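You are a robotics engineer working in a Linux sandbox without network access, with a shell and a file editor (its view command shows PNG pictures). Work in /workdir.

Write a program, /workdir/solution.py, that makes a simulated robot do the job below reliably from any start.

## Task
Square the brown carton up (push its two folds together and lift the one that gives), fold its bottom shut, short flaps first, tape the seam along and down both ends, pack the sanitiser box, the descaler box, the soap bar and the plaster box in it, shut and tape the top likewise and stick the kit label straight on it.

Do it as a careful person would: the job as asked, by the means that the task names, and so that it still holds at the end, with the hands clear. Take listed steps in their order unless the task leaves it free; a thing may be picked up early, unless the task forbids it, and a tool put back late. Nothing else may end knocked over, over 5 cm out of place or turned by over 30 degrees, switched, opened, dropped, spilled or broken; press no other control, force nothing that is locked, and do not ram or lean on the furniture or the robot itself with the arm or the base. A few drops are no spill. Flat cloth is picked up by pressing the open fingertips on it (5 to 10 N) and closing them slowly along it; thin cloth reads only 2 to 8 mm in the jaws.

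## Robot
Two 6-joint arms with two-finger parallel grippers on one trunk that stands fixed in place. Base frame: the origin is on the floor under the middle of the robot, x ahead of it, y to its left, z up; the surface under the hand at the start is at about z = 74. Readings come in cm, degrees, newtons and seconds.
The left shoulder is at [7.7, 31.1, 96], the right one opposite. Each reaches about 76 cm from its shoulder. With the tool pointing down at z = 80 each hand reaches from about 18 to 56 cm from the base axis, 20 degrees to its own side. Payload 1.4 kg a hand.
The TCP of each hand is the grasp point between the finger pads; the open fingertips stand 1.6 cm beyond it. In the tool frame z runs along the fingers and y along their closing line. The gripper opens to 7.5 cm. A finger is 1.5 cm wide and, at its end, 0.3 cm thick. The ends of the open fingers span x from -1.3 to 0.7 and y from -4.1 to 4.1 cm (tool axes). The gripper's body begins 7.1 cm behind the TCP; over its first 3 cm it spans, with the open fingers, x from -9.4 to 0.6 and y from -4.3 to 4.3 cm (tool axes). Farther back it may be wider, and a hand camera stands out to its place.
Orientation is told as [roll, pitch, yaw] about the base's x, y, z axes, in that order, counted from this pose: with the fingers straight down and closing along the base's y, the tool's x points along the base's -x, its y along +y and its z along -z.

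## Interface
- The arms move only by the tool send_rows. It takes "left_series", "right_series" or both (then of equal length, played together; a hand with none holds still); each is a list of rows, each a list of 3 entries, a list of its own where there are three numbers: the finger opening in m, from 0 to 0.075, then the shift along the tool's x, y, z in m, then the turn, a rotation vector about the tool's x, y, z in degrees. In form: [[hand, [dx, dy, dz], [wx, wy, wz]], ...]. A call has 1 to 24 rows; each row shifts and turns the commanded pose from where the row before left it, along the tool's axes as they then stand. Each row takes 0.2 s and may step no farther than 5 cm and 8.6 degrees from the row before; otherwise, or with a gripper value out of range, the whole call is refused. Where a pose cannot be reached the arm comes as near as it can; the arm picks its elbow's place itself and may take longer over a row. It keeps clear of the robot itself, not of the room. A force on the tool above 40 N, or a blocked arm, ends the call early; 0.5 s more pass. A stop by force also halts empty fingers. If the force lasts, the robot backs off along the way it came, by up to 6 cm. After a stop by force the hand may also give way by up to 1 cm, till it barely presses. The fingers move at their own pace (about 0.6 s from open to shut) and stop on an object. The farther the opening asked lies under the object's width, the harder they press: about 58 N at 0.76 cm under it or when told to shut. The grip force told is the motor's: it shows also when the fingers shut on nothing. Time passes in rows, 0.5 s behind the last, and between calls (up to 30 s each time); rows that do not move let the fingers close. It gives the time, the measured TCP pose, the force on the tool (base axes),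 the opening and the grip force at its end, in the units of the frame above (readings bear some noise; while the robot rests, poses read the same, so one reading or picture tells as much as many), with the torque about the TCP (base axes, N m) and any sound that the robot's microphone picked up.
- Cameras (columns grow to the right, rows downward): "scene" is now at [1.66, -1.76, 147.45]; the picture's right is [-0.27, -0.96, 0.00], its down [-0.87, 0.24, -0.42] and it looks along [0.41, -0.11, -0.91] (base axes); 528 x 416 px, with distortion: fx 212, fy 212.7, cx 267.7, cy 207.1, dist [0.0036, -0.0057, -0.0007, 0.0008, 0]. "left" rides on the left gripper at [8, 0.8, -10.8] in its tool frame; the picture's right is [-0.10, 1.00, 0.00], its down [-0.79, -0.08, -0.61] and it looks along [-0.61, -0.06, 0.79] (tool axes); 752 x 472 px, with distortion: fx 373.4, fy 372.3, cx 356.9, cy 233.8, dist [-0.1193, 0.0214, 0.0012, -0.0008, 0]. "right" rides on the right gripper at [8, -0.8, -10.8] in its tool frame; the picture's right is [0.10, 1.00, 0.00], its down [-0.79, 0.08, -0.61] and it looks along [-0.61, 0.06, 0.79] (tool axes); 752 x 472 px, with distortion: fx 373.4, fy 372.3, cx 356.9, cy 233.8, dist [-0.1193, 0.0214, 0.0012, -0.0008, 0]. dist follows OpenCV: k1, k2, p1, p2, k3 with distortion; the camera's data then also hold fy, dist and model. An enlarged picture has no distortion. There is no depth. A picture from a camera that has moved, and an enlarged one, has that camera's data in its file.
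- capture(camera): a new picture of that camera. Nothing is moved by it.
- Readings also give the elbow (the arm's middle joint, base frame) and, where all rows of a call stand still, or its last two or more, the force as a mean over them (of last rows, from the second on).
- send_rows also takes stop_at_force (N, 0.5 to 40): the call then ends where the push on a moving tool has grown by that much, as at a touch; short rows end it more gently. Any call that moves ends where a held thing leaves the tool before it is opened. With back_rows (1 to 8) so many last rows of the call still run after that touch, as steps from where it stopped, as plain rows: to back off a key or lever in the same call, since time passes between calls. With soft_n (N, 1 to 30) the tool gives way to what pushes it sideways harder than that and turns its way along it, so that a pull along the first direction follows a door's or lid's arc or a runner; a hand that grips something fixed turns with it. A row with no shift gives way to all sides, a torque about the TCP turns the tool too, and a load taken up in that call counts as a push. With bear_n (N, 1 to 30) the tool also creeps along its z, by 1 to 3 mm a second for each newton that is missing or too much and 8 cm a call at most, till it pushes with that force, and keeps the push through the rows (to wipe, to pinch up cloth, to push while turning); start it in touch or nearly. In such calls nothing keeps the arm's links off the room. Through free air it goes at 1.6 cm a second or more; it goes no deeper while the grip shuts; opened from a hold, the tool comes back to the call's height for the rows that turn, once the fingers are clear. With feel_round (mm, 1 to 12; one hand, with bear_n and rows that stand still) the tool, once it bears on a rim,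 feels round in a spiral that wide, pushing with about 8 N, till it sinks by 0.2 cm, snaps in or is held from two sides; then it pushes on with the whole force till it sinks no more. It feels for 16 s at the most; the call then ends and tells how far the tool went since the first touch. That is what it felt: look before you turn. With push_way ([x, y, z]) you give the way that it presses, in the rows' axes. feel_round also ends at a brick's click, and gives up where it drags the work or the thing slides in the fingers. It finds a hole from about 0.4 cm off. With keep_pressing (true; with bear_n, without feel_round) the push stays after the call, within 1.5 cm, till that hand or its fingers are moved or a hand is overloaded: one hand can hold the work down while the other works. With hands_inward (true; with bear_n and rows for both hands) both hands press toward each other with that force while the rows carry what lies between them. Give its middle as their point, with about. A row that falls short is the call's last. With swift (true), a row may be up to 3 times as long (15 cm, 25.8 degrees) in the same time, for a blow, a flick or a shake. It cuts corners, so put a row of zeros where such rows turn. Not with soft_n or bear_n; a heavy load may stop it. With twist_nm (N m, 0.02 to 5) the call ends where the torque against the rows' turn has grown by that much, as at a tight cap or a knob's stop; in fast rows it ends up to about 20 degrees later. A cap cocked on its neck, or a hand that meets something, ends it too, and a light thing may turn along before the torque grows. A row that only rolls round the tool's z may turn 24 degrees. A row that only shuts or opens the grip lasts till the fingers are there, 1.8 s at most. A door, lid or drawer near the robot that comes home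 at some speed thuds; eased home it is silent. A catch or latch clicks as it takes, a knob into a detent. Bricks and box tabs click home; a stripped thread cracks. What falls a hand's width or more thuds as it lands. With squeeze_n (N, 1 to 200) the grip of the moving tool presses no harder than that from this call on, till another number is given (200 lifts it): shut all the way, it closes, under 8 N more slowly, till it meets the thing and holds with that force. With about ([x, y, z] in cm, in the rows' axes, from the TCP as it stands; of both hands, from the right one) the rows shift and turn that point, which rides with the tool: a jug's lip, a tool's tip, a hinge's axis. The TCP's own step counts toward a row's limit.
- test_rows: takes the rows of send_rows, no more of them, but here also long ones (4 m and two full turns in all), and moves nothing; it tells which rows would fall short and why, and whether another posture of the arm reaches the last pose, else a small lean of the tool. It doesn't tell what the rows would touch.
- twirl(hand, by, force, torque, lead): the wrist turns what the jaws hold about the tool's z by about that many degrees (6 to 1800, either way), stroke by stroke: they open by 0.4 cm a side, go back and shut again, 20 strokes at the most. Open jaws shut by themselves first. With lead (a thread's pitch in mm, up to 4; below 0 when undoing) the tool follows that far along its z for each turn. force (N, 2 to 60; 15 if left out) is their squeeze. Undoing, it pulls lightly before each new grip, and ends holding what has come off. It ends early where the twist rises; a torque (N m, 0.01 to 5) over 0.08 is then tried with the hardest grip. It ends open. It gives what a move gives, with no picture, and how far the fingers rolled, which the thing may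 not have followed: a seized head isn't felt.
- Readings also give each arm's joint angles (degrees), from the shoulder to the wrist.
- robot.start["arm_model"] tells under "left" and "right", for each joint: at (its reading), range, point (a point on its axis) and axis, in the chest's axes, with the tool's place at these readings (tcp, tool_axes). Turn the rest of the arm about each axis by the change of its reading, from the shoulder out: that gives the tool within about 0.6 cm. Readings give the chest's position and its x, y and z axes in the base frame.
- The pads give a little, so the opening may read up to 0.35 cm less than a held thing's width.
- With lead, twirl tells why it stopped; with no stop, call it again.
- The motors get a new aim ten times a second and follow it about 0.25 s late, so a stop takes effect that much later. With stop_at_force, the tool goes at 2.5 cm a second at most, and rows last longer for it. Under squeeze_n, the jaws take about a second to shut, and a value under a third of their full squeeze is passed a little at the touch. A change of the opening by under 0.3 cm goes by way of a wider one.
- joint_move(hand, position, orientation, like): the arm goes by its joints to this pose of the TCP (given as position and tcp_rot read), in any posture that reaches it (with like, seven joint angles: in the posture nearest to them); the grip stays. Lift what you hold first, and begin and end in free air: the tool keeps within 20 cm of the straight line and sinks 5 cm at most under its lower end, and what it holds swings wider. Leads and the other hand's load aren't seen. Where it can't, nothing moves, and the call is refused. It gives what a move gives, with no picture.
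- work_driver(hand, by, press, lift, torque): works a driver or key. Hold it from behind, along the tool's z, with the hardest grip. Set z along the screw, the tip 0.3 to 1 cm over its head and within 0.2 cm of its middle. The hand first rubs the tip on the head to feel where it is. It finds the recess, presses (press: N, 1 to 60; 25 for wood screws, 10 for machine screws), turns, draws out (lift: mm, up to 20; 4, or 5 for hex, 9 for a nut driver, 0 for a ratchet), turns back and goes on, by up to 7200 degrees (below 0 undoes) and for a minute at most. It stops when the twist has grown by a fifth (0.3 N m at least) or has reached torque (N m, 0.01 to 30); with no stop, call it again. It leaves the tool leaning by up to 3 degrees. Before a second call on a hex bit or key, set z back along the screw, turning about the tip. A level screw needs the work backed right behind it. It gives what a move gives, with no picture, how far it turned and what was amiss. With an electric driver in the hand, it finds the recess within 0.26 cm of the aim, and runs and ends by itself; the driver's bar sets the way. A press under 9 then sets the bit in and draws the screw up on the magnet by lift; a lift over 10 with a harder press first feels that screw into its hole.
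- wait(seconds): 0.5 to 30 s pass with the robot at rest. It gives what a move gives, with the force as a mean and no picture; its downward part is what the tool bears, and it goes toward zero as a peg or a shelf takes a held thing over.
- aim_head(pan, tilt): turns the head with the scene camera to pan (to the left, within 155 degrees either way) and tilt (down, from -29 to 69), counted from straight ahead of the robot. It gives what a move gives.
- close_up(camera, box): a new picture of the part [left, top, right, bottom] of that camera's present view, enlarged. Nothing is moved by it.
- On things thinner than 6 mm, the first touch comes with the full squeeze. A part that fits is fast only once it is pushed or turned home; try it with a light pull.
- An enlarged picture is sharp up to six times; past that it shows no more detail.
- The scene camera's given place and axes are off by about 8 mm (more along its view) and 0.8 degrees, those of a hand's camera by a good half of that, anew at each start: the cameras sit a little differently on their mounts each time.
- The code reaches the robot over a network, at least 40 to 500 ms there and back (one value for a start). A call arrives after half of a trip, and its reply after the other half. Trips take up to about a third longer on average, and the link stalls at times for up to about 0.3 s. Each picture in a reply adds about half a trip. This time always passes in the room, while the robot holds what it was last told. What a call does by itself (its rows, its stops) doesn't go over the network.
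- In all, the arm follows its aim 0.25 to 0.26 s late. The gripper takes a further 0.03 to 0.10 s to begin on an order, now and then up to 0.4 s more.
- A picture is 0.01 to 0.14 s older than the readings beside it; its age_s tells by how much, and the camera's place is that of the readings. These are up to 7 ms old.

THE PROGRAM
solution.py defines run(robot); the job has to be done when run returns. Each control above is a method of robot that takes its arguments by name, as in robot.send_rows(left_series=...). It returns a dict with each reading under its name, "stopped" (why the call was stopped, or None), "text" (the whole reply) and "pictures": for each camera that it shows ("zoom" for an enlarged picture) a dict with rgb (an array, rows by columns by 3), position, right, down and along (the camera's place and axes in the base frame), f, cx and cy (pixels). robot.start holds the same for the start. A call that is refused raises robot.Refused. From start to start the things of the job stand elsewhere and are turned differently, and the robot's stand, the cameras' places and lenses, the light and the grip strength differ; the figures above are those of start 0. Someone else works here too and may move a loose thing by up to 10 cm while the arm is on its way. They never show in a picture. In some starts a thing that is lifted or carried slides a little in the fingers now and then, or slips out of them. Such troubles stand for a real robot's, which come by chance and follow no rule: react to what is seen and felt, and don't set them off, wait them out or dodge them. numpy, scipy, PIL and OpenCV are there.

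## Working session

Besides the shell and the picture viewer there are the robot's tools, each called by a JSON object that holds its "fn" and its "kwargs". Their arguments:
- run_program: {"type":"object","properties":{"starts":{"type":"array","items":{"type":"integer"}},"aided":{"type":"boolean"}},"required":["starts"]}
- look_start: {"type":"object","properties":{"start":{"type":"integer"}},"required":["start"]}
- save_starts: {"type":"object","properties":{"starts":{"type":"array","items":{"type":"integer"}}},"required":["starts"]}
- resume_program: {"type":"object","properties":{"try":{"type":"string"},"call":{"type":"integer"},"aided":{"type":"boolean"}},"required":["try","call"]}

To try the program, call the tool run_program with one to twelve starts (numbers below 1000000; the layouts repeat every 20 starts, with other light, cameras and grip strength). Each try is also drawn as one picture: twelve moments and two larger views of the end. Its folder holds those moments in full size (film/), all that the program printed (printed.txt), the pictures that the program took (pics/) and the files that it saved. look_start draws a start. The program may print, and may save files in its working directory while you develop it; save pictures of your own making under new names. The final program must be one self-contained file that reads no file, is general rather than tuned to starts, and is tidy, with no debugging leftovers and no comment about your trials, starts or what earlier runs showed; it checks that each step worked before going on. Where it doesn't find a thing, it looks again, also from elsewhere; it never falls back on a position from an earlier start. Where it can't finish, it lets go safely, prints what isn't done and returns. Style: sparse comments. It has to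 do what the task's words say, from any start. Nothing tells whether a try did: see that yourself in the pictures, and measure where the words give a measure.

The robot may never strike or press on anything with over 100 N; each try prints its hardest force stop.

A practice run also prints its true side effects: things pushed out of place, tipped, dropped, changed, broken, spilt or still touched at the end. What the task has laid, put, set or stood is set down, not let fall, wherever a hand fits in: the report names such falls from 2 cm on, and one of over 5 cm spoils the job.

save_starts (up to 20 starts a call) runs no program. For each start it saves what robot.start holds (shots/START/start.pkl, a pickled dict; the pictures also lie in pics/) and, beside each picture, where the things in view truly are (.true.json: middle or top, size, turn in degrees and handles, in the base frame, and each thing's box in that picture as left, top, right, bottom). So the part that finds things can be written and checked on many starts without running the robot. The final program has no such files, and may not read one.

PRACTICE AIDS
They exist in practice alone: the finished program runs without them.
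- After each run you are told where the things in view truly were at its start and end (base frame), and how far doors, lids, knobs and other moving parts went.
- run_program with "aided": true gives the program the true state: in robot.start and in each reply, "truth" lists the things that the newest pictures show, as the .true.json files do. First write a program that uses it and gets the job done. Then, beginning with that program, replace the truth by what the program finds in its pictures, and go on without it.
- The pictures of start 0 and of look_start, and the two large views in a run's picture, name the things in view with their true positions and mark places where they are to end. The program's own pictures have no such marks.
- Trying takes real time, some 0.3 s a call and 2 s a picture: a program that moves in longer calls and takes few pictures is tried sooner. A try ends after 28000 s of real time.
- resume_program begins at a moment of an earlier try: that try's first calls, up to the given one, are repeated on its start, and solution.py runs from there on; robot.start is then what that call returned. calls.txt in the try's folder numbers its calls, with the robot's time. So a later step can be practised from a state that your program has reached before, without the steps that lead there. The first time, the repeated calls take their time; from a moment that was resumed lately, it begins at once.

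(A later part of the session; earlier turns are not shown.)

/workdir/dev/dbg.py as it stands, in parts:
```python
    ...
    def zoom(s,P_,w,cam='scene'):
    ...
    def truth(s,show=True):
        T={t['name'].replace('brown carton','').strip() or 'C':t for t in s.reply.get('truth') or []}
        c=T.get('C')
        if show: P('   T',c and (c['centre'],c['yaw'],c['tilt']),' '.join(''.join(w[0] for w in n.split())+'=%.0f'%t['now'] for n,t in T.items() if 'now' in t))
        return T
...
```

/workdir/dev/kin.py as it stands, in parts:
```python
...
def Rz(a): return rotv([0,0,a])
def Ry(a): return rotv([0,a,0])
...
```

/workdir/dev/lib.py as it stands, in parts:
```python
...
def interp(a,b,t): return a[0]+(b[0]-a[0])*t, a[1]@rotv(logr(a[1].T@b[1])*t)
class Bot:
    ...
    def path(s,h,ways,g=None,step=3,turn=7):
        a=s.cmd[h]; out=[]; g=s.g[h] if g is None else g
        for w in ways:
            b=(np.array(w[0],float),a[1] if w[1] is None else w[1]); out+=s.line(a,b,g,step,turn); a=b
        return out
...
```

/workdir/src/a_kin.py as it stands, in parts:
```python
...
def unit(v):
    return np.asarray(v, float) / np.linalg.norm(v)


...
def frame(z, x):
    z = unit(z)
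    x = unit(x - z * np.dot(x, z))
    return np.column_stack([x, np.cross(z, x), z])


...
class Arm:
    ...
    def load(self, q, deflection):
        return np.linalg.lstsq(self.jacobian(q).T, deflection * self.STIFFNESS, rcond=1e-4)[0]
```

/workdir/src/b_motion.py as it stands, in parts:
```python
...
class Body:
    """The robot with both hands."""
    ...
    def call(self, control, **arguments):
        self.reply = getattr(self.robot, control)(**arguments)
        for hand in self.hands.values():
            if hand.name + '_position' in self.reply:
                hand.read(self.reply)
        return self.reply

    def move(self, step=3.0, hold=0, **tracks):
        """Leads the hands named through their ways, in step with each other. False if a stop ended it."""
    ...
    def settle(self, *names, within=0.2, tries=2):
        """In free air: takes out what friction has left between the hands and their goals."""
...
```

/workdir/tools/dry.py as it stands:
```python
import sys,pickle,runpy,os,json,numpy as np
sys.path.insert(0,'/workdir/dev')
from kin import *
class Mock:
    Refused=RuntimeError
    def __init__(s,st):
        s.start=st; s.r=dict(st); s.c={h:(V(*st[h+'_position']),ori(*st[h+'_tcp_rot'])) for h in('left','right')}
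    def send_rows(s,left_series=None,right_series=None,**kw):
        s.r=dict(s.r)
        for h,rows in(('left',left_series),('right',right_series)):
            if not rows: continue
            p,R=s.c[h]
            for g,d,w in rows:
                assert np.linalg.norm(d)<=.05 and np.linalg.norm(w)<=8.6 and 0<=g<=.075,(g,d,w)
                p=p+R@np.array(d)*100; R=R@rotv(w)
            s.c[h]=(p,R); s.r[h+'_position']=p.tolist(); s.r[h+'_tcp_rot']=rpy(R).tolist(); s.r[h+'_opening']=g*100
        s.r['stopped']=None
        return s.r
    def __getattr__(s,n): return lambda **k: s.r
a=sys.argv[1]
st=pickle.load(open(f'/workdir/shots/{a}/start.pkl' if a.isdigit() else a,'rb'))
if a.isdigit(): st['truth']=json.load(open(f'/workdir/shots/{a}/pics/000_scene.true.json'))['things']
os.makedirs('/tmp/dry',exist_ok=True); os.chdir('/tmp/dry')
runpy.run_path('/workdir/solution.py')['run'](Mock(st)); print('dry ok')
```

View /workdir/start0/pics/000_scene.png

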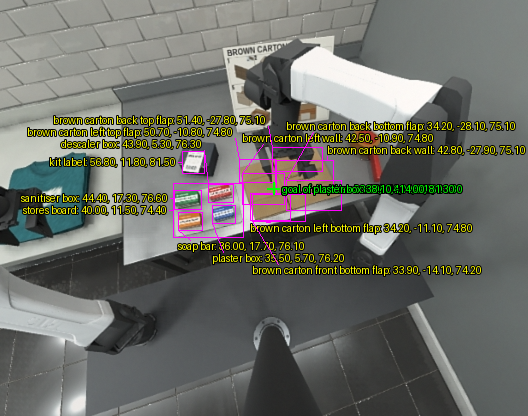

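```bash
cd /workdir; cat runs/026*/log.txt | cut -c1-200; ls runs/026*/; ls view; cat shots/2/pics/000_scene.true.json | python3 -c "
import json,sys
d=json.load(sys.stdin)
for t in d['things']: print(t)
print({k:v for k,v in d.items() if k!='things'})"
```

```text
   T ([46.9, -7.4, 74.2], -81.0, 0) lbf=0 fbf=0 lw=2 bbf=0 bw=178 ltf=0 ftf=0 btf=0
L 4.5 [ 47.9 -10.7  80.1] err [-0.1 -0.1  0.3] [-0. -0. -0.] F [-1.  2.  0.] o 0.0  
R 4.5 [ 35.2 -21.4  79.4] err [-0.2 -0.1 -0.3] [-0.  0.  0.] F [1. 1. 0.] o 0.0  
L 5.5 [ 47.9 -10.7  80.1] err [-0.  -0.1  0.3] [-0. -0.  0.] F [-1.  2.  1.] o 0.0  
R 5.5 [ 35.2 -21.4  79.4] err [-0.2 -0.1 -0.2] [-0.  0.  0.] F [-2.  0.  1.] o 0.0  
L 6.5 [ 47.9 -10.7  80.1] err [ 0. -0. -0.] [0. 0. 0.] F [-1.  2. -1.] o 0.0  
R 6.5 [ 35.2 -21.4  79.4] err [-0.2  0.  -0.2] [-0.  0. -0.] F [-0.  0. -0.] o 0.0  
L 8.7 [ 47.9 -10.7  76.3] err [-1.3  1.2  0.1] [3. 3. 0.] F [-7.  6. 25.] o 0.0  
R 8.7 [ 35.2 -21.4  75.4] err [-0.5 -0.1 -0.1] [-0.  1. -1.] F [-1. -2.  5.] o 0.0  
L 10.7 [ 47.9 -10.7  76.3] err [-1.4  1.   0.1] [ 3.  3. -0.] F [-4.  3. 24.] o 0.0  
R 10.7 [ 36.7 -21.2  75.4] err [0.  0.2 0.1] [ 0.  0. -1.] F [-4. -3.  1.] o 0.0  
   T ([47.0, -7.4, 74.2], -80.0, 0) bbf=-0 lw=2 fbf=0 lbf=0 ftf=0 ltf=0 bw=178 btf=0
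L 13.9 [ 47.9 -10.7  76.3] err [-1.6  0.8  0.1] [ 3.  3. -0.] F [ 0.  6. 23.] o 0.0  
R 13.9 [ 36.1 -21.3  75.3] err [0.7 0.1 0.3] [ 1. -1. -1.] F [-5. -3. -3.] o 0.0  
   T ([47.0, -7.5, 74.2], -80.0, 0) bbf=-2 lw=2 fbf=0 lbf=0 ftf=0 ltf=0 bw=178 btf=0
L 15.1 [ 47.9 -10.7  76.3] err [-1.5  0.8  0.1] [ 3.  3. -0.] F [-1.  7. 23.] o 0.0  
R 15.1 [ 36.2 -21.2  76.3] err [0.7 0.1 0.2] [ 1. -2. -1.] F [-5. -2. -4.] o 0.0  
   T ([47.0, -7.5, 74.2], -80.0, 0) bbf=-9 lw=2 fbf=0 lbf=0 ftf=0 ltf=0 bw=178 btf=0
L 16.2 [ 47.9 -10.7  76.3] err [-1.4  0.8  0.1] [ 3.  2. -0.] F [-1.  7. 22.] o 0.0  
R 16.2 [ 36.4 -21.2  77.3] err [1.  0.1 0.5] [ 1. -2. -1.] F [-6. -4. -5.] o 0.0  
   T ([47.1, -7.5, 74.2], -80.0, 0) bbf=-19 lw=2 fbf=0 lbf=0 ftf=0 ltf=0 bw=178 btf=0
L 17.5 [ 47.9 -10.7  76.3] err [-1.4  0.8  0.1] [ 3.  2. -0.] F [ 0.  6. 22.] o 0.0  
R 17.5 [ 36.8 -21.1  78.3] err [1.  0.1 0.4] [ 1. -2. -1.] F [-6. -4. -4.] o 0.0  
   T ([47.1, -7.5, 74.2], -80.0, 0) bbf=-28 lw=2 fbf=0 lbf=0 ftf=0 ltf=0 bw=178 btf=0
L 18.7 [ 47.9 -10.7  76.3] err [-1.4  0.7  0.1] [ 3.  2. -0.] F [-0.  7. 22.] o 0.0  
R 18.7 [ 37.4 -21.   79.4] err [1.1 0.1 0.5] [ 1. -3. -1.] F [-6. -3. -3.] o 0.0  
   T ([47.1, -7.5, 74.2], -79.0, 0) bbf=-38 lw=2 fbf=0 lbf=0 ftf=0 ltf=0 bw=178 btf=0
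L 19.9 [ 47.9 -10.7  76.3] err [-1.3  0.8  0.1] [ 3.  2. -0.] F [-2.  7. 22.] o 0.0  
R 19.9 [ 38.2 -20.9  80.4] err [1.1 0.1 0.4] [ 1. -2. -1.] F [-4. -3. -4.] o 0.0  
   T ([47.2, -7.6, 74.2], -79.0, 0) bbf=-48 lw=2 fbf=0 lbf=0 ftf=0 ltf=0 bw=178 btf=0
L 21.1 [ 47.9 -10.7  76.3] err [-1.3  0.8  0.1] [ 3.  2. -0.] F [-2.  5. 22.] o 0.0  
R 21.1 [ 39.2 -20.8  81.2] err [0.8 0.1 0.2] [ 1. -2. -1.] F [-3. -2. -6.] o 0.0  
   T ([47.2, -7.6, 74.2], -79.0, 0) bbf=-56 lw=2 fbf=0 lbf=0 ftf=0 ltf=0 bw=178 btf=0
L 22.3 [ 47.9 -10.7  76.3] err [-1.2  0.8  0.1] [ 3.  2. -0.] F [-3.  4. 22.] o 0.0  
R 22.3 [ 40.2 -20.6  81.8] err [0.6 0.1 0.3] [ 1. -2. -1.] F [-4. -4. -3.] o 0.0  
   T ([47.2, -7.6, 74.2], -79.0, 0) bbf=-64 lw=2 fbf=0 lbf=0 ftf=0 ltf=0 bw=178 btf=0
L 24.6 [ 47.9 -10.7  76.3] err [-0.7  1.   0.1] [3. 1. 1.] F [-5.  4. 22.] o 0.0  
R 24.6 [ 39.  -21.8  75.8] err [-0.   0.  -0.1] [0. 0. 0.] F [-6. -2.  3.] o 0.0  
   T ([47.4, -7.6, 74.2], -79.0, 0) bbf=-30 lw=2 rbf=-0 fbf=0 lbf=0 ftf=0 ltf=0 bw=178 btf=0
L 28.6 [40.7  4.3 79.9] err [-0.5  0.4 -0.7] [1. 1. 0.] F [ 1. -1. -1.] o 0.0  
R 30.5 [ 39.  -21.8  75.6] err [ 0.6 -0.2 -0.2] [-1. -0.  0.] F [2. 1. 6.] o 0.0  
   T ([47.7, -7.0, 74.5], -74.0, 2) bbf=-30 rbf=-0 lw=2 lbf=0 bw=178 fbf=0 ltf=0 ftf=0
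L 32.1 [40.7  4.3 75. ] err [ 1.3 -0.7  1.6] [-2. -2. -0.] F [-0. -0.  4.] o 0.0  
   T ([47.7, -7.0, 74.5], -74.0, 2) bbf=-30 rbf=-0 lw=2 lbf=0 bw=178 fbf=0 ltf=0 ftf=0
R 34.2 [ 38.6 -19.3  75.6] err [ 0.4  0.1 -0.2] [-0. -1. -0.] F [ 0. -4. 10.] o 0.0  
   T ([48.1, -5.2, 74.5], -77.0, 2) bbf=-30 rbf=-0 lw=2 lbf=0 fbf=0 bw=178 ltf=0 ftf=0
R 35.7 [ 38.6 -19.3  75.6] err [-0.5  2.  -0.1] [3. 1. 3.] F [ 2. -3.  6.] o 0.0  
L 35.7 [40.7  4.7 75.8] err [ 0.2 -1.2  1.1] [-3. -1. -1.] F [ 1. -1. -2.] o 0.0  
   T ([48.4, -3.9, 74.5], -82.0, 2) bbf=-30 lbf=0 rbf=-0 lw=2 fbf=0 bw=178 ltf=0 ftf=0
R 36.9 [ 38.6 -19.2  75.6] err [-0.7  2.1 -0.1] [4. 1. 3.] F [ 0. -3.  8.] o 0.0  
L 36.9 [40.7  4.5 78.2] err [ 0.5 -1.6  1.6] [-4. -3. -2.] F [ 2. -0. -2.] o 0.0  
   T ([48.4, -3.9, 74.5], -83.0, 2) bbf=-30 rbf=-0 lbf=0 lw=2 fbf=0 bw=178 ltf=0 ftf=0
R 38.2 [ 38.5 -18.9  75.6] err [-0.7  2.  -0.1] [4. 1. 4.] F [ 1. -3.  9.] o 0.0  
L 38.2 [40.8  4.1 80.7] err [ 0.9 -1.8  2.2] [-4. -4. -2.] F [ 1.  1. -0.] o 0.0  
   T ([48.5, -3.8, 74.5], -83.0, 2) bbf=-30 rbf=-0 lbf=0 lw=2 fbf=0 bw=178 ltf=0 ftf=0
R 39.7 [ 38.4 -18.4  75.6] err [-0.7  1.9 -0.1] [4. 2. 4.] F [-0. -5. 11.] o 0.0  
L 39.7 [40.9  3.3 83.8] err [ 0.6 -1.7  1.9] [-4. -3. -2.] F [ 0.  0. -2.] o 0.0  
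   T ([48.6, -3.6, 74.5], -84.0, 2) bbf=-30 rbf=-0 lbf=0 bw=178 lw=2 fbf=0 ltf=0 ftf=0 btf=0
R 41.6 [ 38.2 -17.2  75.6] err [-0.7  1.7 -0.1] [4. 2. 3.] F [-2. -6. 13.] o 0.0  
L 41.6 [41.2  1.5 87.8] err [ 0.4 -1.4  1.6] [-4. -3. -2.] F [ 0. -1. -1.] o 0.0  
   T ([48.9, -3.0, 74.5], -86.0, 2) bbf=-30 rbf=-0 bw=178 fbf=0 lbf=0 lw=2 ltf=0 btf=0 ftf=0
R 43.3 [ 38.  -15.6  75.6] err [-0.7  1.4 -0.1] [3. 2. 3.] F [-1. -7. 14.] o 0.0  
L 43.3 [41.5 -0.8 90.8] err [ 0.2 -1.2  1.3] [-3. -2. -1.] F [ 0. -0. -2.] o 0.0  
   T ([49.3, -2.2, 74.5], -89.0, 2) bbf=-30 rbf=-0 bw=178 fbf=0 lbf=0 lw=2 btf=0 ltf=0 ftf=0
R 45.1 [ 37.6 -13.4  75.6] err [-0.2  0.5 -0.1] [2. 1. 1.] F [-2. -9. 16.] o 0.0  
L 45.1 [41.9 -3.4 92.8] err [ 0.2 -1.2  1.8] [-3. -2. -2.] F [-2.  1.  0.] o 0.0  
   T ([50.0, -1.8, 74.5], -92.0, 2) bbf=-30 rbf=-0 bw=178 fbf=0 lbf=0 lw=2 btf=0 ftf=0 ltf=0
R 46.5 [ 37.2 -10.8  75.6] err [-0.7  1.4 -0.2] [2. 1. 3.] F [-1. -5. 15.] o 0.0  
L 46.5 [42.3 -5.9 93.4] err [ 0.  -1.3  1.4] [-3. -2. -1.] F [-2.  2.  1.] o 0.0  
   T ([50.9, 0.0, 74.2], -96.0, 0) bbf=-30 rbf=-0 fbf=0 bw=178 lbf=0 lw=2 btf=0 ftf=0 ltf=0
R 47.9 [36.9 -8.8 75.6] err [-0.4 -0.3 -0.2] [-0.  2.  0.] F [ -5. -14.  23.] o 0.0  
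L 47.9 [42.6 -7.4 93.1] err [-0.  -1.1  1. ] [-2. -1. -1.] F [-3.  1.  0.] o 0.0  
   T ([50.9, 0.0, 74.2], -96.0, 0) bbf=-30 rbf=-0 fbf=0 bw=178 lbf=0 lw=2 btf=0 ftf=0 ltf=0
R 48.9 [36.7 -7.5 75.6] err [-0.3 -1.5 -0.2] [-3.  1. -1.] F [ -4. -16.  24.] o 0.0  
L 48.9 [42.7 -8.1 92.7] err [-0.2 -0.9  0.5] [-2. -1. -1.] F [-2.  2.  0.] o 0.0  
   T ([50.9, 0.0, 74.2], -96.0, 0) bbf=-30 rbf=-0 fbf=0 bw=178 lbf=0 lw=2 btf=0 ftf=0 ltf=0
L 52.9 [40.2  7.7 94.9] err [ 0.1 -0.1 -0.3] [0. 0. 0.] F [ 2. -1. -0.] o 0.0  
   T ([50.9, 0.0, 74.2], -96.0, 0) bbf=-30 rbf=-0 fbf=0 bw=178 lbf=0 lw=2 btf=0 ftf=0 ltf=0
R 56.5 [ 29.9 -10.   79.7] err [-0.2 -0.2 -0.1] [-1.  0.  1.] F [ 2.  0. -1.] o 0.0  
   T ([50.9, 0.0, 74.2], -96.0, 0) bbf=-30 rbf=-0 fbf=0 lbf=0 bw=178 lw=2 ltf=0
calls.txt
film
film.png
log.txt
pics
printed.txt
rec.jsonl
solution.py
a.png
m0.png
m1.png
m2.png
m3.png
{'name': 'brown carton', 'centre': [46.9, -7.4, 74.2], 'size': [20.0, 10.1, 0.4], 'yaw': -81.0, 'tilt': 0, 'foot_top_z': [74.0, 74.3]}
{'name': 'sanitiser box', 'centre': [36.3, 16.4, 76.6], 'size': [8.2, 4.6, 3.6], 'yaw': 75.0, 'tilt': 0, 'foot_top_z': [74.8, 78.4], 'box': [208, 216, 235, 236]}
{'name': 'brown carton inside', 'top': [42.5, -8.2, 81.3], 'size': [18.8, 12.8], 'yaw': -81.0}
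{'name': 'descaler box', 'centre': [38.9, 28.1, 76.3], 'size': [7.8, 4.4, 3.0], 'yaw': 80.0, 'tilt': 0, 'foot_top_z': [74.8, 77.8], 'box': [176, 210, 203, 228]}
{'name': 'soap bar', 'centre': [44.5, 14.5, 76.1], 'size': [7.5, 4.6, 2.6], 'yaw': 75.0, 'tilt': 0, 'foot_top_z': [74.8, 77.4], 'box': [217, 198, 241, 216]}
{'name': 'plaster box', 'centre': [47.1, 26.3, 76.2], 'size': [7.0, 4.2, 2.8], 'yaw': 80.0, 'tilt': 0, 'foot_top_z': [74.8, 77.6], 'box': [187, 193, 202, 207]}
{'name': 'kit label', 'centre': [57.5, 16.2, 81.5], 'size': [6.0, 9.0, 0.0], 'yaw': -77.0, 'tilt': 0, 'foot_top_z': [81.4, 81.6], 'box': [217, 160, 235, 181]}
{'name': 'brown carton left bottom flap', 'centre': [38.2, -5.8, 74.8], 'handles': [[35.9, -8.5, 74.9]], 'moves': 'turns', 'axis': [0.16, -0.99, 0.03], 'pivot': [41.8, -5.2, 74.8], 'now': 0.0, 'shut_open': [90.0, 0.0], 'box': [263, 211, 303, 235]}
{'name': 'brown carton front bottom flap', 'centre': [38.4, -8.9, 74.2], 'handles': [[35.1, -6.1, 74.2]], 'moves': 'turns', 'axis': [-0.16, 0.99, 0.0], 'pivot': [41.9, -8.3, 74.2], 'now': 0.0, 'shut_open': [90.0, 0.0], 'box': [264, 213, 319, 237]}
{'name': 'brown carton left wall', 'centre': [46.4, -4.5, 74.8], 'moves': 'turns', 'axis': [-0.99, -0.16, 0.0], 'pivot': [47.5, -11.4, 74.9], 'now': 2.0, 'shut_open': [90.0, 0.0], 'box': [259, 193, 300, 217]}
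{'name': 'brown carton back bottom flap', 'centre': [40.7, -22.7, 75.1], 'handles': [[38.5, -26.3, 75.1]], 'moves': 'turns', 'axis': [0.16, -0.99, 0.0], 'pivot': [44.2, -22.1, 75.1], 'now': 0.0, 'shut_open': [90.0, 0.0], 'box': [301, 205, 357, 229]}
{'name': 'brown carton back wall', 'centre': [49.2, -21.2, 75.1], 'moves': 'turns', 'axis': [-0.99, -0.16, 0.0], 'pivot': [50.8, -31.1, 74.9], 'now': 178.0, 'shut_open': [90.0, 0.0], 'box': [296, 183, 351, 213]}
{'name': 'brown carton left top flap', 'centre': [54.5, -3.1, 74.8], 'handles': [[57.2, -2.7, 74.8]], 'moves': 'turns', 'axis': [-0.16, 0.99, -0.03], 'pivot': [51.0, -3.7, 74.8], 'now': 0.0, 'shut_open': [90.0, 0.0], 'box': [258, 180, 285, 196]}
{'name': 'stores board', 'centre': [41.7, 21.3, 74.4], 'size': [24.0, 17.0, 0.8], 'yaw': 77.0, 'tilt': 0, 'foot_top_z': [74.0, 74.8], 'box': [173, 192, 247, 242]}
{'name': 'brown carton front top flap', 'centre': [55.4, -6.0, 74.2], 'handles': [[58.1, -5.6, 74.2]], 'moves': 'turns', 'axis': [0.16, -0.99, 0.0], 'pivot': [51.9, -6.6, 74.2], 'now': 0.0, 'shut_open': [90.0, 0.0]}
{'name': 'brown carton back top flap', 'centre': [57.7, -19.8, 75.1], 'handles': [[60.4, -19.4, 75.1]], 'moves': 'turns', 'axis': [-0.16, 0.99, 0.0], 'pivot': [54.2, -20.4, 75.1], 'now': 0.0, 'shut_open': [90.0, 0.0], 'box': [320, 170, 341, 186]}
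{'time_s': 0.0}
```

```bash
cd /workdir; ls runs; for r in 003 004 005 006 007 008; do echo "== $r"; cat runs/${r}_*/solution.py | tail -n +4 | cut -c1-210 | head -24; done
```

```text
002_start1
003_start0
004_start0
005_start0
006_start0
007_start0
008_start0
009_start0
010_start0
011_start0
012_start0
013_start0
014_start0
015_start0
016_start0
017_start2
018_start2
019_start2
020_start2
021_start2
022_start2
023_start2
024_start2
025_start2
026_start2
== 003
def pose(r,h):
    return np.array(r[h+'_position'],float), Rot.from_euler('xyz',r[h+'_tcp_rot'],degrees=True).as_matrix()@D0
def run(robot):
    print(os.getcwd(), os.listdir('.'), sys.path, os.path.exists('/workdir/tools'))
    print([a for a in dir(robot) if not a.startswith('_')])
    r=robot.start
    print(r.keys())
    print(json.dumps(r.get('truth'))[:3000])
    r=robot.joint_move(hand='right',position=[25,-55,105],orientation=[0,0,-45])
    print(r['text'])
    r=robot.joint_move(hand='left',position=[25,55,105],orientation=[0,0,45])
    print(r['text'])
    r=robot.aim_head(pan=-20,tilt=50)
    print(r['text'], r['pictures'].keys())
    r=robot.capture(camera='scene')
    print(r['text'])
    print(json.dumps(r.get('truth')))
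    p=r['pictures']['scene']
    def proj(P):
        d=np.array(P)-p['position']
        z=d@p['along']
        return p['cx']+p['f']*(d@p['right'])/z, p['cy']+p['f']*(d@p['down'])/z
    for P,w in (([65,-25,85],60),([42,-50,76],45),([57,12,78],40),([42,-20,75],60)):
        u,v=proj(P)
== 004
def pose(r,h):
    return np.array(r[h+'_position'],float), Rot.from_euler('xyz',r[h+'_tcp_rot'],degrees=True).as_matrix()@D0
def ori(rpy): return Rot.from_euler('xyz',rpy,degrees=True).as_matrix()@D0
def rows(p0,R0,p1,R1,g=0.075):
    w=Rot.from_matrix(R0.T@R1).as_rotvec(degrees=True)
    n=int(max(np.linalg.norm(p1-p0)/3,np.linalg.norm(w)/7))+1
    out=[];R=R0
    for i in range(n):
        out.append([g,(R.T@(p1-p0)/n/100).tolist(),(w/n).tolist()]); R=R@rotv(w/n)
    return out
def run(robot):
    r=robot.start
    r=robot.send_rows(right_series=rows(*pose(r,'right'),np.array([15,-60,97.]),ori([0,0,-60])))
    print(r['text'], r['pictures'].keys(), r.keys())
    r=robot.aim_head(pan=-20,tilt=50)
    print(r['text'], r['pictures'].keys())
    r=robot.capture(camera='scene')
    print(r['text'])
    print([t['name'] for t in r.get('truth')])
    print([t for t in r.get('truth') if 'carton' not in t['name']])
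    p=r['pictures']['scene']
    def proj(P):
        d=np.array(P)-p['position']
        z=d@p['along']
== 005
def run(robot):
    b=Bot(robot); h='right'
    b.go(h,[40,-56,95],ori(0,15,-20)); robot.capture(camera=h)
    b.go(h,[42,-56,90],ori(0,15,-20)); robot.capture(camera=h)
    b.go(h,[48,-58,92],ori(0,10,-20)); robot.capture(camera=h)
    b.go(h,[48,-45,88],ori(0,0,-100)); robot.capture(camera=h)
    b.go(h,[44,-42,84],ori(0,-25,-80)); robot.capture(camera=h)
    b.go(h,[44,-42,95],ori(0,-25,-80))
    b.go(h,[42,-25,95],ori(0,-35,0)); robot.capture(camera=h)
    b.go(h,[15,-60,97],ori(0,0,-60))
    robot.aim_head(pan=-40,tilt=45)
    b.zoom('scene',[48,-57,76],45)
    b.zoom('scene',[72,-22,92],44)
    b.zoom('scene',[68,-25,80],44)
== 006
def run(robot):
    b=Bot(robot); h='right'
    b.go(h,[34,-45,92],ori(0,0,-20))
    for i in range(3): b.by(h,V(0,0,0))
    for i in range(4): b.by(h,V(0.1,0,0))
    b.go(h,[41,-52,88],ori(0,0,-20)); b.zoom(h,[52,-59,77],200)
    b.go(h,[50,-50,84],ori(0,0,-100)); b.zoom(h,[58,-60,77],130)
    b.go(h,[54,-52,84],ori(0,-15,-110)); b.zoom(h,[58,-60,77],130)
    b.go(h,[60,-52,86],Rz(-25)@Ry(-40)@ori(0,0,-90)); b.zoom(h,[58,-60,77],130)
    b.go(h,[60,-58,86],Rz(-25)@Ry(-45)@ori(0,0,-90)); b.zoom(h,[58,-60,77],130)
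    b.go(h,[56,-60,86],Rz(-25)@Ry(-35)@ori(0,0,0))
    b.go(h,[56,-66,86],Rz(-35)@Ry(-45)@ori(0,0,90)); b.zoom(h,[58,-60,77],130)
== 007
def run(robot):
    b=Bot(robot); h='right'
    R=ori(0,0,-15)
    b.go(h,[39.5,-56,86],R); robot.capture(camera=h)
    b.go(h,[39.5,-56,76.8],step=1.5); robot.capture(camera=h)
    b.grip(h,0,6); robot.capture(camera=h)
    b.go(h,[37,-54,92],step=1.5)
    robot.aim_head(pan=-10,tilt=55)
    b.go(h,[28,-25,98],ori(0,0,10))
    b.go(h,[28,-12,98],ori(0,0,80))
    c=lambda: b.pose(h)[0]+b.pose(h)[1]@V(-12,0,0)
    b.zoom('scene',c(),90);robot.capture(camera=h)
    b.go(h,[28,-12,98],Ry(25)@ori(0,0,80)@np.eye(3)) if 0 else None
    b.go(h,[30,-12,98],Rx(20)@ori(0,0,80))
    b.zoom('scene',c(),90)
    b.zoom('scene',b.pose(h)[0]+b.pose(h)[1]@V(-19,0,0),44)
    b.go(h,[32,-12,98],Ry(-35)@ori(0,0,80))
    b.zoom('scene',c(),90)
    b.zoom('scene',b.pose(h)[0]+b.pose(h)[1]@V(-19,0,0),44)
    b.go(h,[36,-12,100],Ry(-75)@ori(0,0,80))
    b.zoom('scene',c(),90)
    b.zoom('scene',b.pose(h)[0]+b.pose(h)[1]@V(-19,0,0),44)
== 008
def run(robot):
    b=Bot(robot); L,R='left','right'
    RL=Rx(-35)@ori(0,0,90)
    RL=Rx(-35)@ori(0,0,-90)
    RR=Rx(35)@ori(0,0,90)
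    b.go2(([42,3,90],RL),([42,-44,86],RR))
    b.go2(([42.5,0,77],RL),([43,-42,77],RR))
    b.truth()
    b.go2(([42.5,0,74.0],RL),([43,-42,74.0],RR),step=1)
    b.truth()
    b.go2(([42.5,-3,74.0],RL),([43,-38.5,74.0],RR),step=1)
    b.truth()
    b.go2(([42.5,-3.5,74.0],RL),([43,-37,74.0],RR),step=1)
    b.truth()
    c=V(43,-24,74.3)
    for a in (8,16,30,45,60,75,90,100):
        t=np.radians(a)
        b.go(R,c+V(0,-np.cos(t),np.sin(t))*13,step=1)
        b.truth(a in(16,45,90,100))
    b.by(R,V(0,-6,3)); b.truth()
```

```bash
cd /workdir; for r in 009 010 011 012 013 014 015 016 017 018; do echo "== $r"; cat runs/${r}_*/solution.py | sed -n '/def run/,$p' | tail -n 9 | cut -c1-170;  grep -h " T " runs/${r}_*/log.txt | tail -n 2 | cut -c1-150; done
```

```text
== 009
    b.go2(([42.5,-3.5,74.2],RL),([43,-37.5,74.2],RR),step=1)
    Z();b.truth(False)
    c=V(43,-24,74.3)
    for a in (8,16,30,45,60,75,90,100):
        t=np.radians(a)
        b.go(R,c+V(0,-np.cos(t),np.sin(t))*13.3,step=1)
        if a in(16,45,90,100): Z()
        b.truth(False)
    b.by(R,V(0,-6,3)); Z();b.truth()
   T ([45.2, -12.2, 78.6], -71.0, 26) lw=2 ltf=0 bw=178 lbf=0 ftf=-0 btf=0 fbf=-0 bbf=0
   T ([43.3, -12.2, 78.9], -83.0, 28) lw=2 ltf=0 bw=178 lbf=0 ftf=-0 btf=0 fbf=-0 bbf=0
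== 010
        b.go2((pl+V(0,.5,0),RL),(pr+V(0,-.5,0),RR),step=1)
        b.go2((pl,RL),(pr,RR),step=1)
        for F,dz in ((6,0),(14,0),(14,1),(22,1),(22,2)):
            b.go2(loaded(b.arm[L],pl,RL,V(0,-F,0)),loaded(b.arm[R],pr+V(0,0,dz),RR,V(0,F,0)),step=1)
            T=b.truth(False)
            if T['left wall']['now']>5: break
        Z()
        if T['left wall']['now']>5: break
        b.go2((pl+V(0,.5,0),RL),(pr+V(0,-.5,0),RR),step=1)
   T ([43.6, -5.7, 74.2], -97.0, 0) bw=178 bbf=0 btf=0 lw=2 fbf=0 ftf=0 lbf=0 ltf=0
   T ([43.7, -5.6, 74.2], -96.0, 0) bw=178 bbf=0 btf=0 fbf=0 lw=2 ftf=0 lbf=0 ltf=0
== 011
        b.go2((pl+V(0,1,4),RL),(pr+V(0,-1,4),RR))
        b.go2(loaded(b.arm[L],pl+V(0,1,0),RL,V(0,0,-6)),loaded(b.arm[R],pr+V(0,-1,0),RR,V(0,0,-6)),step=1)
        for F,fz in ((8,-6),(16,-6),(24,-6),(24,0),(24,3)):
            b.go2(loaded(b.arm[L],pl,RL,V(0,-F,-7)),loaded(b.arm[R],pr,RR,V(0,F,fz)),step=1)
            T=b.truth(False); th=T.get('left wall',{'now':2})['now']
            if th>5: break
        Z()
        if th>5: break
        b.go2((pl+V(0,.5,0),RL),(pr+V(0,-.5,0),RR),step=1)
   T ([41.9, -4.5, 74.2], -94.0, 0) bw=178 bbf=0 btf=0 fbf=0 lw=2 ftf=0 lbf=0 ltf=0
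   T ([41.9, -4.5, 74.2], -94.0, 0) bw=178 bbf=0 btf=0 fbf=0 lw=2 ftf=0 lbf=0 ltf=0
== 012
    b.go(R,[40,-38,78],Ry(15)@D0)
    b.zoom(R,[38,-38,74.7],90)
    b.go(R,[38,-12,100],Rz(50)@Ry(-70)@D0)
    robot.aim_head(pan=-25,tilt=55)
    b.zoom('scene',b.pose(R)[0]-b.pose(R)[1][:,2]*5,44)
    b.go(R,[38,-12,100],Rz(50)@Ry(-90)@Rz(-65)@D0,0)
    b.zoom('scene',b.pose(R)[0]-b.pose(R)[1][:,2]*5,44)
    b.go(R,[38,-12,100],Rz(50)@Ry(-90)@Rz(25)@D0,0)
    b.zoom('scene',b.pose(R)[0]-b.pose(R)[1][:,2]*5,44)
== 013
    RL=Rx(-20)@Ry(-22)@D0; RR=Rx(22)@Ry(-10)@D0
    pl=V(42.3,-2.8,75.3); pr=V(42.8,-39.5,75.3)
    b.go2((pl+V(0,1,4),RL),(pr+V(0,-1,4),RR))
    b.go2(loaded(b.arm[L],pl+V(0,1,0),RL,V(0,0,-6)),loaded(b.arm[R],pr+V(0,-1,0),RR,V(0,0,-6)),step=1)
    for F,fz,dz in ((8,-6,0),(14,-4,0),(14,2,1),(14,2,2.5),(20,2,2.5),(25,2,2.5),(29,2,2.5),(33,2,2.5),(36,2,2.5),(39,2,2.5)):
        b.go2(loaded(b.arm[L],pl,RL,V(0,-min(F,32),-7)),loaded(b.arm[R],pr+V(0,0,dz),RR,V(0,F,fz)),step=1)
        T=b.truth(False); th=T.get('left wall',{'now':2})['now']
        if th>5 or b.r['stopped']: break
    Z()
   T ([42.6, -13.7, 74.2], -90.0, 0) lw=2 lbf=0 bw=178 ltf=0 fbf=0 bbf=0 btf=0 ftf=0
== 014
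    RL=Rx(-20)@Ry(-22)@D0; RR=Rx(22)@Ry(-10)@D0
    pl=V(42.3,-2.8,75.3); pr=V(42.8,-39.5,75.3)
    b.go2((pl+V(0,1,4),RL),(pr+V(0,-1,4),RR))
    b.go2(loaded(b.arm[L],pl+V(0,1,0),RL,V(0,0,-6)),loaded(b.arm[R],pr+V(0,-1,0),RR,V(0,0,-6)),step=1)
    for F,fz,dz in ((3,-3,0),(8,-4,0),(14,-4,0),(14,2,1),(14,2,2.5),(20,2,2.5),(25,2,2.5),(29,2,2.5),(33,2,2.5),(36,2,2.5),(39,2,2.5)):
        b.go2(loaded(b.arm[L],pl,RL,V(0,-min(F,32),-7)),loaded(b.arm[R],pr+V(0,0,dz),RR,V(0,F,fz)),step=.3 if F<10 else .6)
        T=b.truth(False); th=T.get('left wall',{'now':2})['now']
        if th>5 or b.r['stopped']: break
    Z()
   T ([42.5, -13.9, 74.2], -89.0, 0) lw=2 lbf=0 bw=178 ltf=0 bbf=0 fbf=0 btf=0 ftf=0
   T ([42.9, -12.8, 74.2], -91.0, 0) lw=2 lbf=0 bw=178 fbf=0 ltf=0 bbf=0 btf=0 ftf=0
== 015
    RL=Rx(-10)@Ry(-22)@D0; RR=Rx(14)@Ry(-10)@D0
    pl=V(42.3,-2.8,75.3); pr=V(42.8,-39.5,75.3)
    b.go2((pl+V(0,1,4),RL),(pr+V(0,-1,4),RR))
    b.go2(loaded(b.arm[L],pl+V(0,1,0),RL,V(0,0,-6)),loaded(b.arm[R],pr+V(0,-1,0),RR,V(0,0,-6)),step=1)
    for F,fz,dz in ((8,-6,0),(14,-4,0),(14,2,1),(14,2,2.5),(20,2,2.5),(25,2,2.5),(29,2,2.5),(33,2,2.5),(36,2,2.5),(39,2,2.5)):
        b.go2(loaded(b.arm[L],pl,RL,V(0,-min(F,32),-7)),loaded(b.arm[R],pr+V(0,0,dz),RR,V(0,F,fz)),step=.7)
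        T=b.truth(False); th=T.get('left wall',{'now':2})['now']
        if th>5 or b.r['stopped']: break
    Z()
   T ([42.5, -13.3, 74.8], -89.0, 4) lw=2 lbf=0 bw=178 ltf=0 fbf=0 bbf=0 btf=0 ftf=0
   T ([42.6, -13.3, 74.9], -89.0, 4) lw=2 lbf=0 bw=178 ltf=0 fbf=0 bbf=0 btf=0 ftf=0
== 016
    Zm(); b.truth()
    b.move(left=tip((41,-9,75),RL,(0,0,-8)),right=tip((28.5,-28,74),RR,(0,0,-2)),step=1)
    b.move(right=tip((30.1,-28,74),RR,(3,0,-1)),step=.5); b.truth(); Zm()
    for a in (10,20,35,50,70):
        b.move(right=tip((37.5-7.4*cos(a),-28,74+7.4*sin(a)),RR,(3*cos(a),0,0)),step=.5); b.truth()
        if a in(20,50): Zm()
    b.move(right=tip((37,-28,79),RR),step=.5); b.truth(); Zm()
    b.move(right=tip((32,-28,77),RR),step=1); b.truth()
    b.call('wait',seconds=3); b.truth(); Zm()
   T ([42.6, -14.2, 74.2], -89.0, 0) bbf=0 lw=2 lbf=0 fbf=0 ltf=0 bw=178 ftf=-0 btf=0
   T ([42.7, -14.2, 74.2], -89.0, 0) bbf=0 lw=2 lbf=0 fbf=0 bw=178 ltf=0 ftf=-0 btf=0
== 017
    b.settle(LEFT,RIGHT)
    b.move(left=tip(at(8,0,1),RL,(0,0,-4)),right=tip(at(24,-14,0),RR,(0,0,-1)),step=1)
    b.move(right=tip(at(24,-12.4),RR,3*A-Z),step=.5); b.truth(); Zm()
    for a in (10,20,35,50,70):
        b.move(right=tip(at(24,-5-7.4*cos(a),7.4*sin(a)),RR,3*cos(a)*A),step=.5); b.truth()
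        if a in(20,50): Zm()
    b.move(right=tip(at(24,-5.5,5),RR),step=.5); b.truth(); Zm()
    b.move(right=tip(at(24,-12,3),RR),step=1); b.truth()
    b.call('wait',seconds=3); b.truth(); Zm()
   T ([46.9, -7.5, 74.2], -81.0, 0) lw=2 bbf=0 lbf=0 fbf=0 ltf=0 ftf=0 bw=178 btf=0
   T ([46.9, -7.5, 74.2], -81.0, 0) lw=2 bbf=0 lbf=0 fbf=0 ltf=0 ftf=0 bw=178 btf=0
== 018
    b.settle(LEFT,RIGHT)
    b.move(left=tip(at(8,0,1),RL,(0,0,-4)),right=tip(at(24,-14,0),RR),step=1)
    b.move(right=tip(at(24,-12.4),RR,3*A),step=.5); b.truth(); Zm()
    for a in (10,20,35,50,70):
        b.move(right=tip(at(24,-5-7.4*cos(a),7.4*sin(a)),RR,3*cos(a)*A),step=.5); b.truth()
        if a in(20,50): Zm()
    b.move(right=tip(at(24,-5.5,5),RR),step=.5); b.truth(); Zm()
    b.move(right=tip(at(24,-12,3),RR),step=1); b.truth()
    b.call('wait',seconds=3); b.truth(); Zm()
   T ([47.5, -7.5, 74.2], -78.0, 0) lw=2 bbf=-1 lbf=0 fbf=0 ltf=0 ftf=0 bw=178 btf=0
   T ([47.5, -7.5, 74.2], -78.0, 0) lw=2 bbf=-1 lbf=0 fbf=0 ltf=0 ftf=0 bw=178 btf=0
```

```bash
cd /workdir; cat runs/015*/log.txt | cut -c1-170 | tail -n 24; echo; cat runs/014*/log.txt | cut -c1-170 | tail -n 15
```

```text
L 11.6 cmd [40.9 -6.2 74.8] [-17. -20.   4.] err [0.19 3.64 0.62] [6.8 0.6 1.7] F [-3.1, 8.6, 7.5] o 0.03  
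R 11.6 cmd [ 40.8 -35.5  74.4] [22. -5. -3.] err [ 1.51 -2.32  0.91] [-4.2 -3.4 -0.6] F [-0.3, -5.5, 5.0] o 0.01  
   T ([42.6, -13.3, 74.2], -89.0, 0) lw=2 lbf=0 bw=178 ltf=0 fbf=0 bbf=0 btf=0 ftf=0
L 13.8 cmd [ 41.1 -10.2  76.9] [-26. -21.   4.] err [-0.03  7.38 -1.44] [14.3  2.6  4.1] F [-3.9, 15.7, 10.5] o 0.03  
R 13.8 cmd [ 40.1 -32.6  75.4] [28. -2. -3.] err [ 2.2  -5.04 -0.03] [-10.4  -5.3  -0.5] F [-0.1, -11.2, 3.3] o 0.01  
   T ([42.6, -13.3, 74.2], -89.0, 0) lw=2 lbf=0 bw=178 ltf=0 fbf=0 bbf=0 btf=0 ftf=0
L 15.4 cmd [ 41.1 -10.2  76.9] [-26. -21.   4.] err [-0.03  7.38 -1.44] [14.3  2.6  4. ] F [-3.6, 15.2, 9.5] o 0.03  
R 15.4 cmd [ 40.9 -32.5  77.7] [29. -4. -4.] err [ 1.37 -5.1  -1.9 ] [-11.1  -3.8  -0.3] F [0.7, -9.7, -1.6] o 0.01  
   T ([42.6, -13.3, 74.3], -89.0, 0) lw=2 lbf=0 bw=178 ltf=0 fbf=0 bbf=0 btf=0 ftf=0
L 16.9 cmd [ 41.1 -10.2  76.9] [-26. -21.   4.] err [-0.03  7.37 -1.43] [14.3  2.6  4. ] F [-2.7, 15.8, 9.9] o 0.03  
R 16.9 cmd [ 41.  -32.5  79.2] [29. -4. -4.] err [ 1.24 -5.06 -1.83] [-11.   -3.4  -0.3] F [0.6, -9.2, -1.0] o 0.01  
   T ([42.5, -13.3, 74.7], -89.0, 3) lw=2 lbf=0 bw=178 ltf=0 fbf=0 bbf=0 btf=0 ftf=0
L 19.1 cmd [ 40.9 -14.   79.5] [-35. -22.   5.] err [ 0.15 10.92 -3.94] [21.9  4.3  7. ] F [-5.3, 20.3, 9.5] o 0.03  
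R 19.1 cmd [ 40.  -29.8  80. ] [35. -1. -4.] err [ 2.21 -7.59 -2.39] [-16.7  -6.2  -0.1] F [0.8, -14.3, -1.3] o 0.01  
   T ([42.5, -13.3, 74.8], -89.0, 4) lw=2 lbf=0 bw=178 ltf=0 fbf=0 bbf=0 btf=0 ftf=0
L 21.1 cmd [ 40.4 -16.9  81.9] [-42. -23.   4.] err [ 0.57 13.69 -6.25] [28.1  5.5  9.8] F [-2.4, 26.7, 9.9] o 0.03  
R 21.1 cmd [ 39.2 -27.6  80.8] [40.  2. -4.] err [ 3.07 -9.56 -3.2 ] [-21.6  -8.8   0.3] F [1.0, -19.2, -0.1] o 0.01  
   T ([42.5, -13.3, 74.8], -89.0, 4) lw=2 lbf=0 bw=178 ltf=0 fbf=0 bbf=0 btf=0 ftf=0
L 22.9 cmd [ 39.8 -19.1  83.9] [-48. -24.   4.] err [ 1.15 15.7  -8.26] [32.9  6.2 12.3] F [-3.2, 29.4, 9.5] o 0.03  
R 22.9 cmd [ 38.6 -26.   81.6] [44.  5. -4.] err [  3.72 -11.02  -3.87] [-25.2 -11.    0.8] F [0.7, -21.9, -0.2] o 0.01  
   T ([42.5, -13.3, 74.8], -89.0, 4) lw=2 lbf=0 bw=178 ltf=0 fbf=0 bbf=0 btf=0 ftf=0
L 25.1 cmd [ 39.2 -20.6  85.5] [-52. -24.   4.] err [  1.92  17.97 -10.07] [38.4  6.3 14.3] F [-0.2, 0.3, 3.7] o 0.03 stopped in row 4 (left hand): the arm was blocked (h
R 25.1 cmd [ 38.  -24.5  82.4] [47.  7. -4.] err [  4.38 -13.3   -4.59] [-30.3 -13.4   1.2] F [-0.9, -1.5, -0.5] o 0.01 stopped in row 4 (left hand): the arm was blocked 
   T ([42.6, -13.3, 74.9], -89.0, 4) lw=2 lbf=0 bw=178 ltf=0 fbf=0 bbf=0 btf=0 ftf=0

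L 3.6 cmd [38. 10. 92.] [-16. -19.   5.] err [-1.09  0.59 -0.24] [ 0.5  1.7 -1.4] F [-1.9, 0.7, -0.4] o 0.03  
R 3.6 cmd [ 42. -44.  86.] [ -0. -10.  -0.] err [-0.77  0.19  0.33] [-0.2  0.8 -0.9] F [-1.7, 1.4, 0.0] o 0.01  
L 6.7 cmd [42.3 -1.8 79.3] [-21. -21.   8.] err [-0.52  0.5  -0.07] [ 0.6  1.1 -0.7] F [-0.6, 1.3, -0.2] o 0.03  
R 6.7 cmd [ 42.8 -40.5  79.3] [22. -9. -4.] err [-0.31  0.21  0.44] [-0.5  0.6 -0.2] F [-2.6, 2.0, 1.2] o 0.01  
L 9.2 cmd [40.3  0.2 72.8] [-16. -17.   6.] err [ 0.82 -0.68  2.45] [-1.8 -1.5 -0.2] F [-1.4, 2.1, 9.2] o 0.03  
R 9.2 cmd [ 42.1 -40.8  73.9] [21. -8. -3.] err [0.35 0.34 1.3 ] [ 0.7 -0.6 -0.2] F [-0.5, 0.3, 4.3] o 0.01  
L 12.1 cmd [40.2 -2.3 73.1] [-19. -17.   6.] err [0.75 1.56 2.11] [ 1.8 -0.7  0.7] F [-4.7, 8.6, 12.9] o 0.03  
R 12.1 cmd [ 42.  -38.1  74.8] [25. -7. -4.] err [ 0.56 -1.89  0.47] [-3.  -1.4 -0.2] F [0.7, -5.1, 5.9] o 0.01  
   T ([42.5, -13.9, 74.2], -89.0, 0) lw=2 lbf=0 bw=178 ltf=0 bbf=0 fbf=0 btf=0 ftf=0
L 15.7 cmd [40.5 -5.4 74.7] [-26. -18.   6.] err [0.62 4.17 0.81] [6.9 0.5 2.6] F [-0.6, 0.5, 1.1] o 0.03 stopped in row 12 (left hand): the force on the tool passed its 
R 15.7 cmd [ 41.1 -35.7  75. ] [30. -4. -4.] err [ 0.8  -1.89  0.3 ] [-3.8 -2.3 -0. ] F [-0.3, -1.1, -0.3] o 0.01 stopped in row 12 (left hand): the force on the tool pas
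   T ([42.9, -12.8, 74.2], -91.0, 0) lw=2 lbf=0 bw=178 fbf=0 ltf=0 bbf=0 btf=0 ftf=0
```

```bash
cd /workdir; cat > solution.py <<'EOF'
import sys
sys.path.insert(0,'/workdir/dev')
import dbg; dbg.load(globals())
def tip(p,R,F=ZERO,g=None,off=ZERO): return Way(vec(*p)-R@(1.4*Z+off),R,vec(*F),np.cross(R@(1.4*Z+off),F),g)
def run(robot):
    global VERBOSE
    VERBOSE=False
    b=Body(robot)
    def fr():
        c=b.truth()['C']; S=Rz(c['yaw'])@X; A=Rz(90)@S; O=vec(*c['centre'][:2],74)-10*S
        return S,A,(lambda s,a,z=0: O+s*S+a*A+z*Z)
    S,A,at=fr()
    Zm=lambda: b.zoom(at(17,0,5),75)
    RL=Rz(-35)@Ry(-35)@DOWN
    RR=lambda l: frame(A*sin(l)-Z*cos(l),-S)
    d=unit(at(18,1)-at(22,-12))
    H=lambda f: tip(at(14,1,1.2),RL,-13*Z-.7*f*d)
    b.move(left=[tip(at(-5,0,18),RL,g=0),tip(at(14,1,5),RL)],right=[tip(at(24,-8,18),Rz(-45)@Ry(-15)@DOWN,g=0),tip(at(22,-13.7,4),RR(0),g=0)],hold=2)
    b.settle(LEFT,RIGHT)
    b.move(left=H(0),right=tip(at(22,-13.7,0),RR(0),(0,0,-1)),step=1)
    b.move(left=[H(0),H(3)],right=[tip(at(22,-12.3),RR(0),-Z),tip(at(22,-12.2),RR(0),3*d-Z)],step=.5)
    b.move(left=H(8),right=[tip(at(22,-12.2,0),RR(25),8*d)],step=1)
    for a in (8,16,25,35,45,55,65,75):
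        f=np.interp(a,[0,35,65],[8,8,4.5])
        b.move(left=H(f),right=tip(at(22,-5-7.2*cos(a),7.2*sin(a)),RR(25),f*d+Z*(5*min(1,a/16)-f*sin(a))/cos(a)),step=.5)
    VERBOSE=True
    b.truth()
    Pn=lambda sh,F: tip(at(22.5-sh,-8.3,.35),RR(25),-15*Z+F+A)
    b.move(left=H(0),right=[tip(at(22,-10,4),RR(25)),tip(at(22.5,-8.3,.8),RR(25),2*A),Pn(0,ZERO)],step=1); b.truth(); Zm()
    dl=Rz(10)@S
    RA=frame(dl*sin(48)-Z*cos(48),Rz(-90)@dl)
    b.move(left=[tip(at(14,1,6),RL),tip(at(-3,-3,5),RA)]); S2,A2,at2=fr(); Zm()
    b.settle(LEFT)
    b.move(left=tip(at2(-2,-3,.2),RA),step=1); b.truth(); Zm()
    e=unit(b.right.p-at2(0,-3)-Z*(b.right.p[2]-74))
    b.move(left=tip(at2(.6,-3,.2),RA,3*e),right=Pn(0,-3*e),step=.5); b.truth(); Zm()
    for th in (4,8,14,20,30,45,60,75,90,100,106):
        rad=np.interp(th,[0,30,70],[4,3,0]); 
        t=e*sin(th)+Z*cos(th); r=e*cos(th)-Z*sin(th); F=rad*r+3*min(1,th/16)*t
        b.move(right=Pn(0,-(F@e)*e),left=tip(at2(20-20*cos(th)+np.interp(th,[0,60],[.6,0]),-3,20*sin(th)-np.interp(th,[0,60],[.4,1.5])),RA,F),step=.8); b.truth()
        if th in(20,60,106): Zm()
    b.move(left=tip(at(5,-4,22),RA),step=1); b.truth()
    b.move(right=[tip(b.right.p,RR(25)),tip(b.right.p-3*A+2*Z,RR(25))],step=1)
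    b.call('wait',seconds=3); b.truth(); Zm()
EOF
python3 tools/dry.py 2 2>&1 | tail -3
```

```text
dry ok
```

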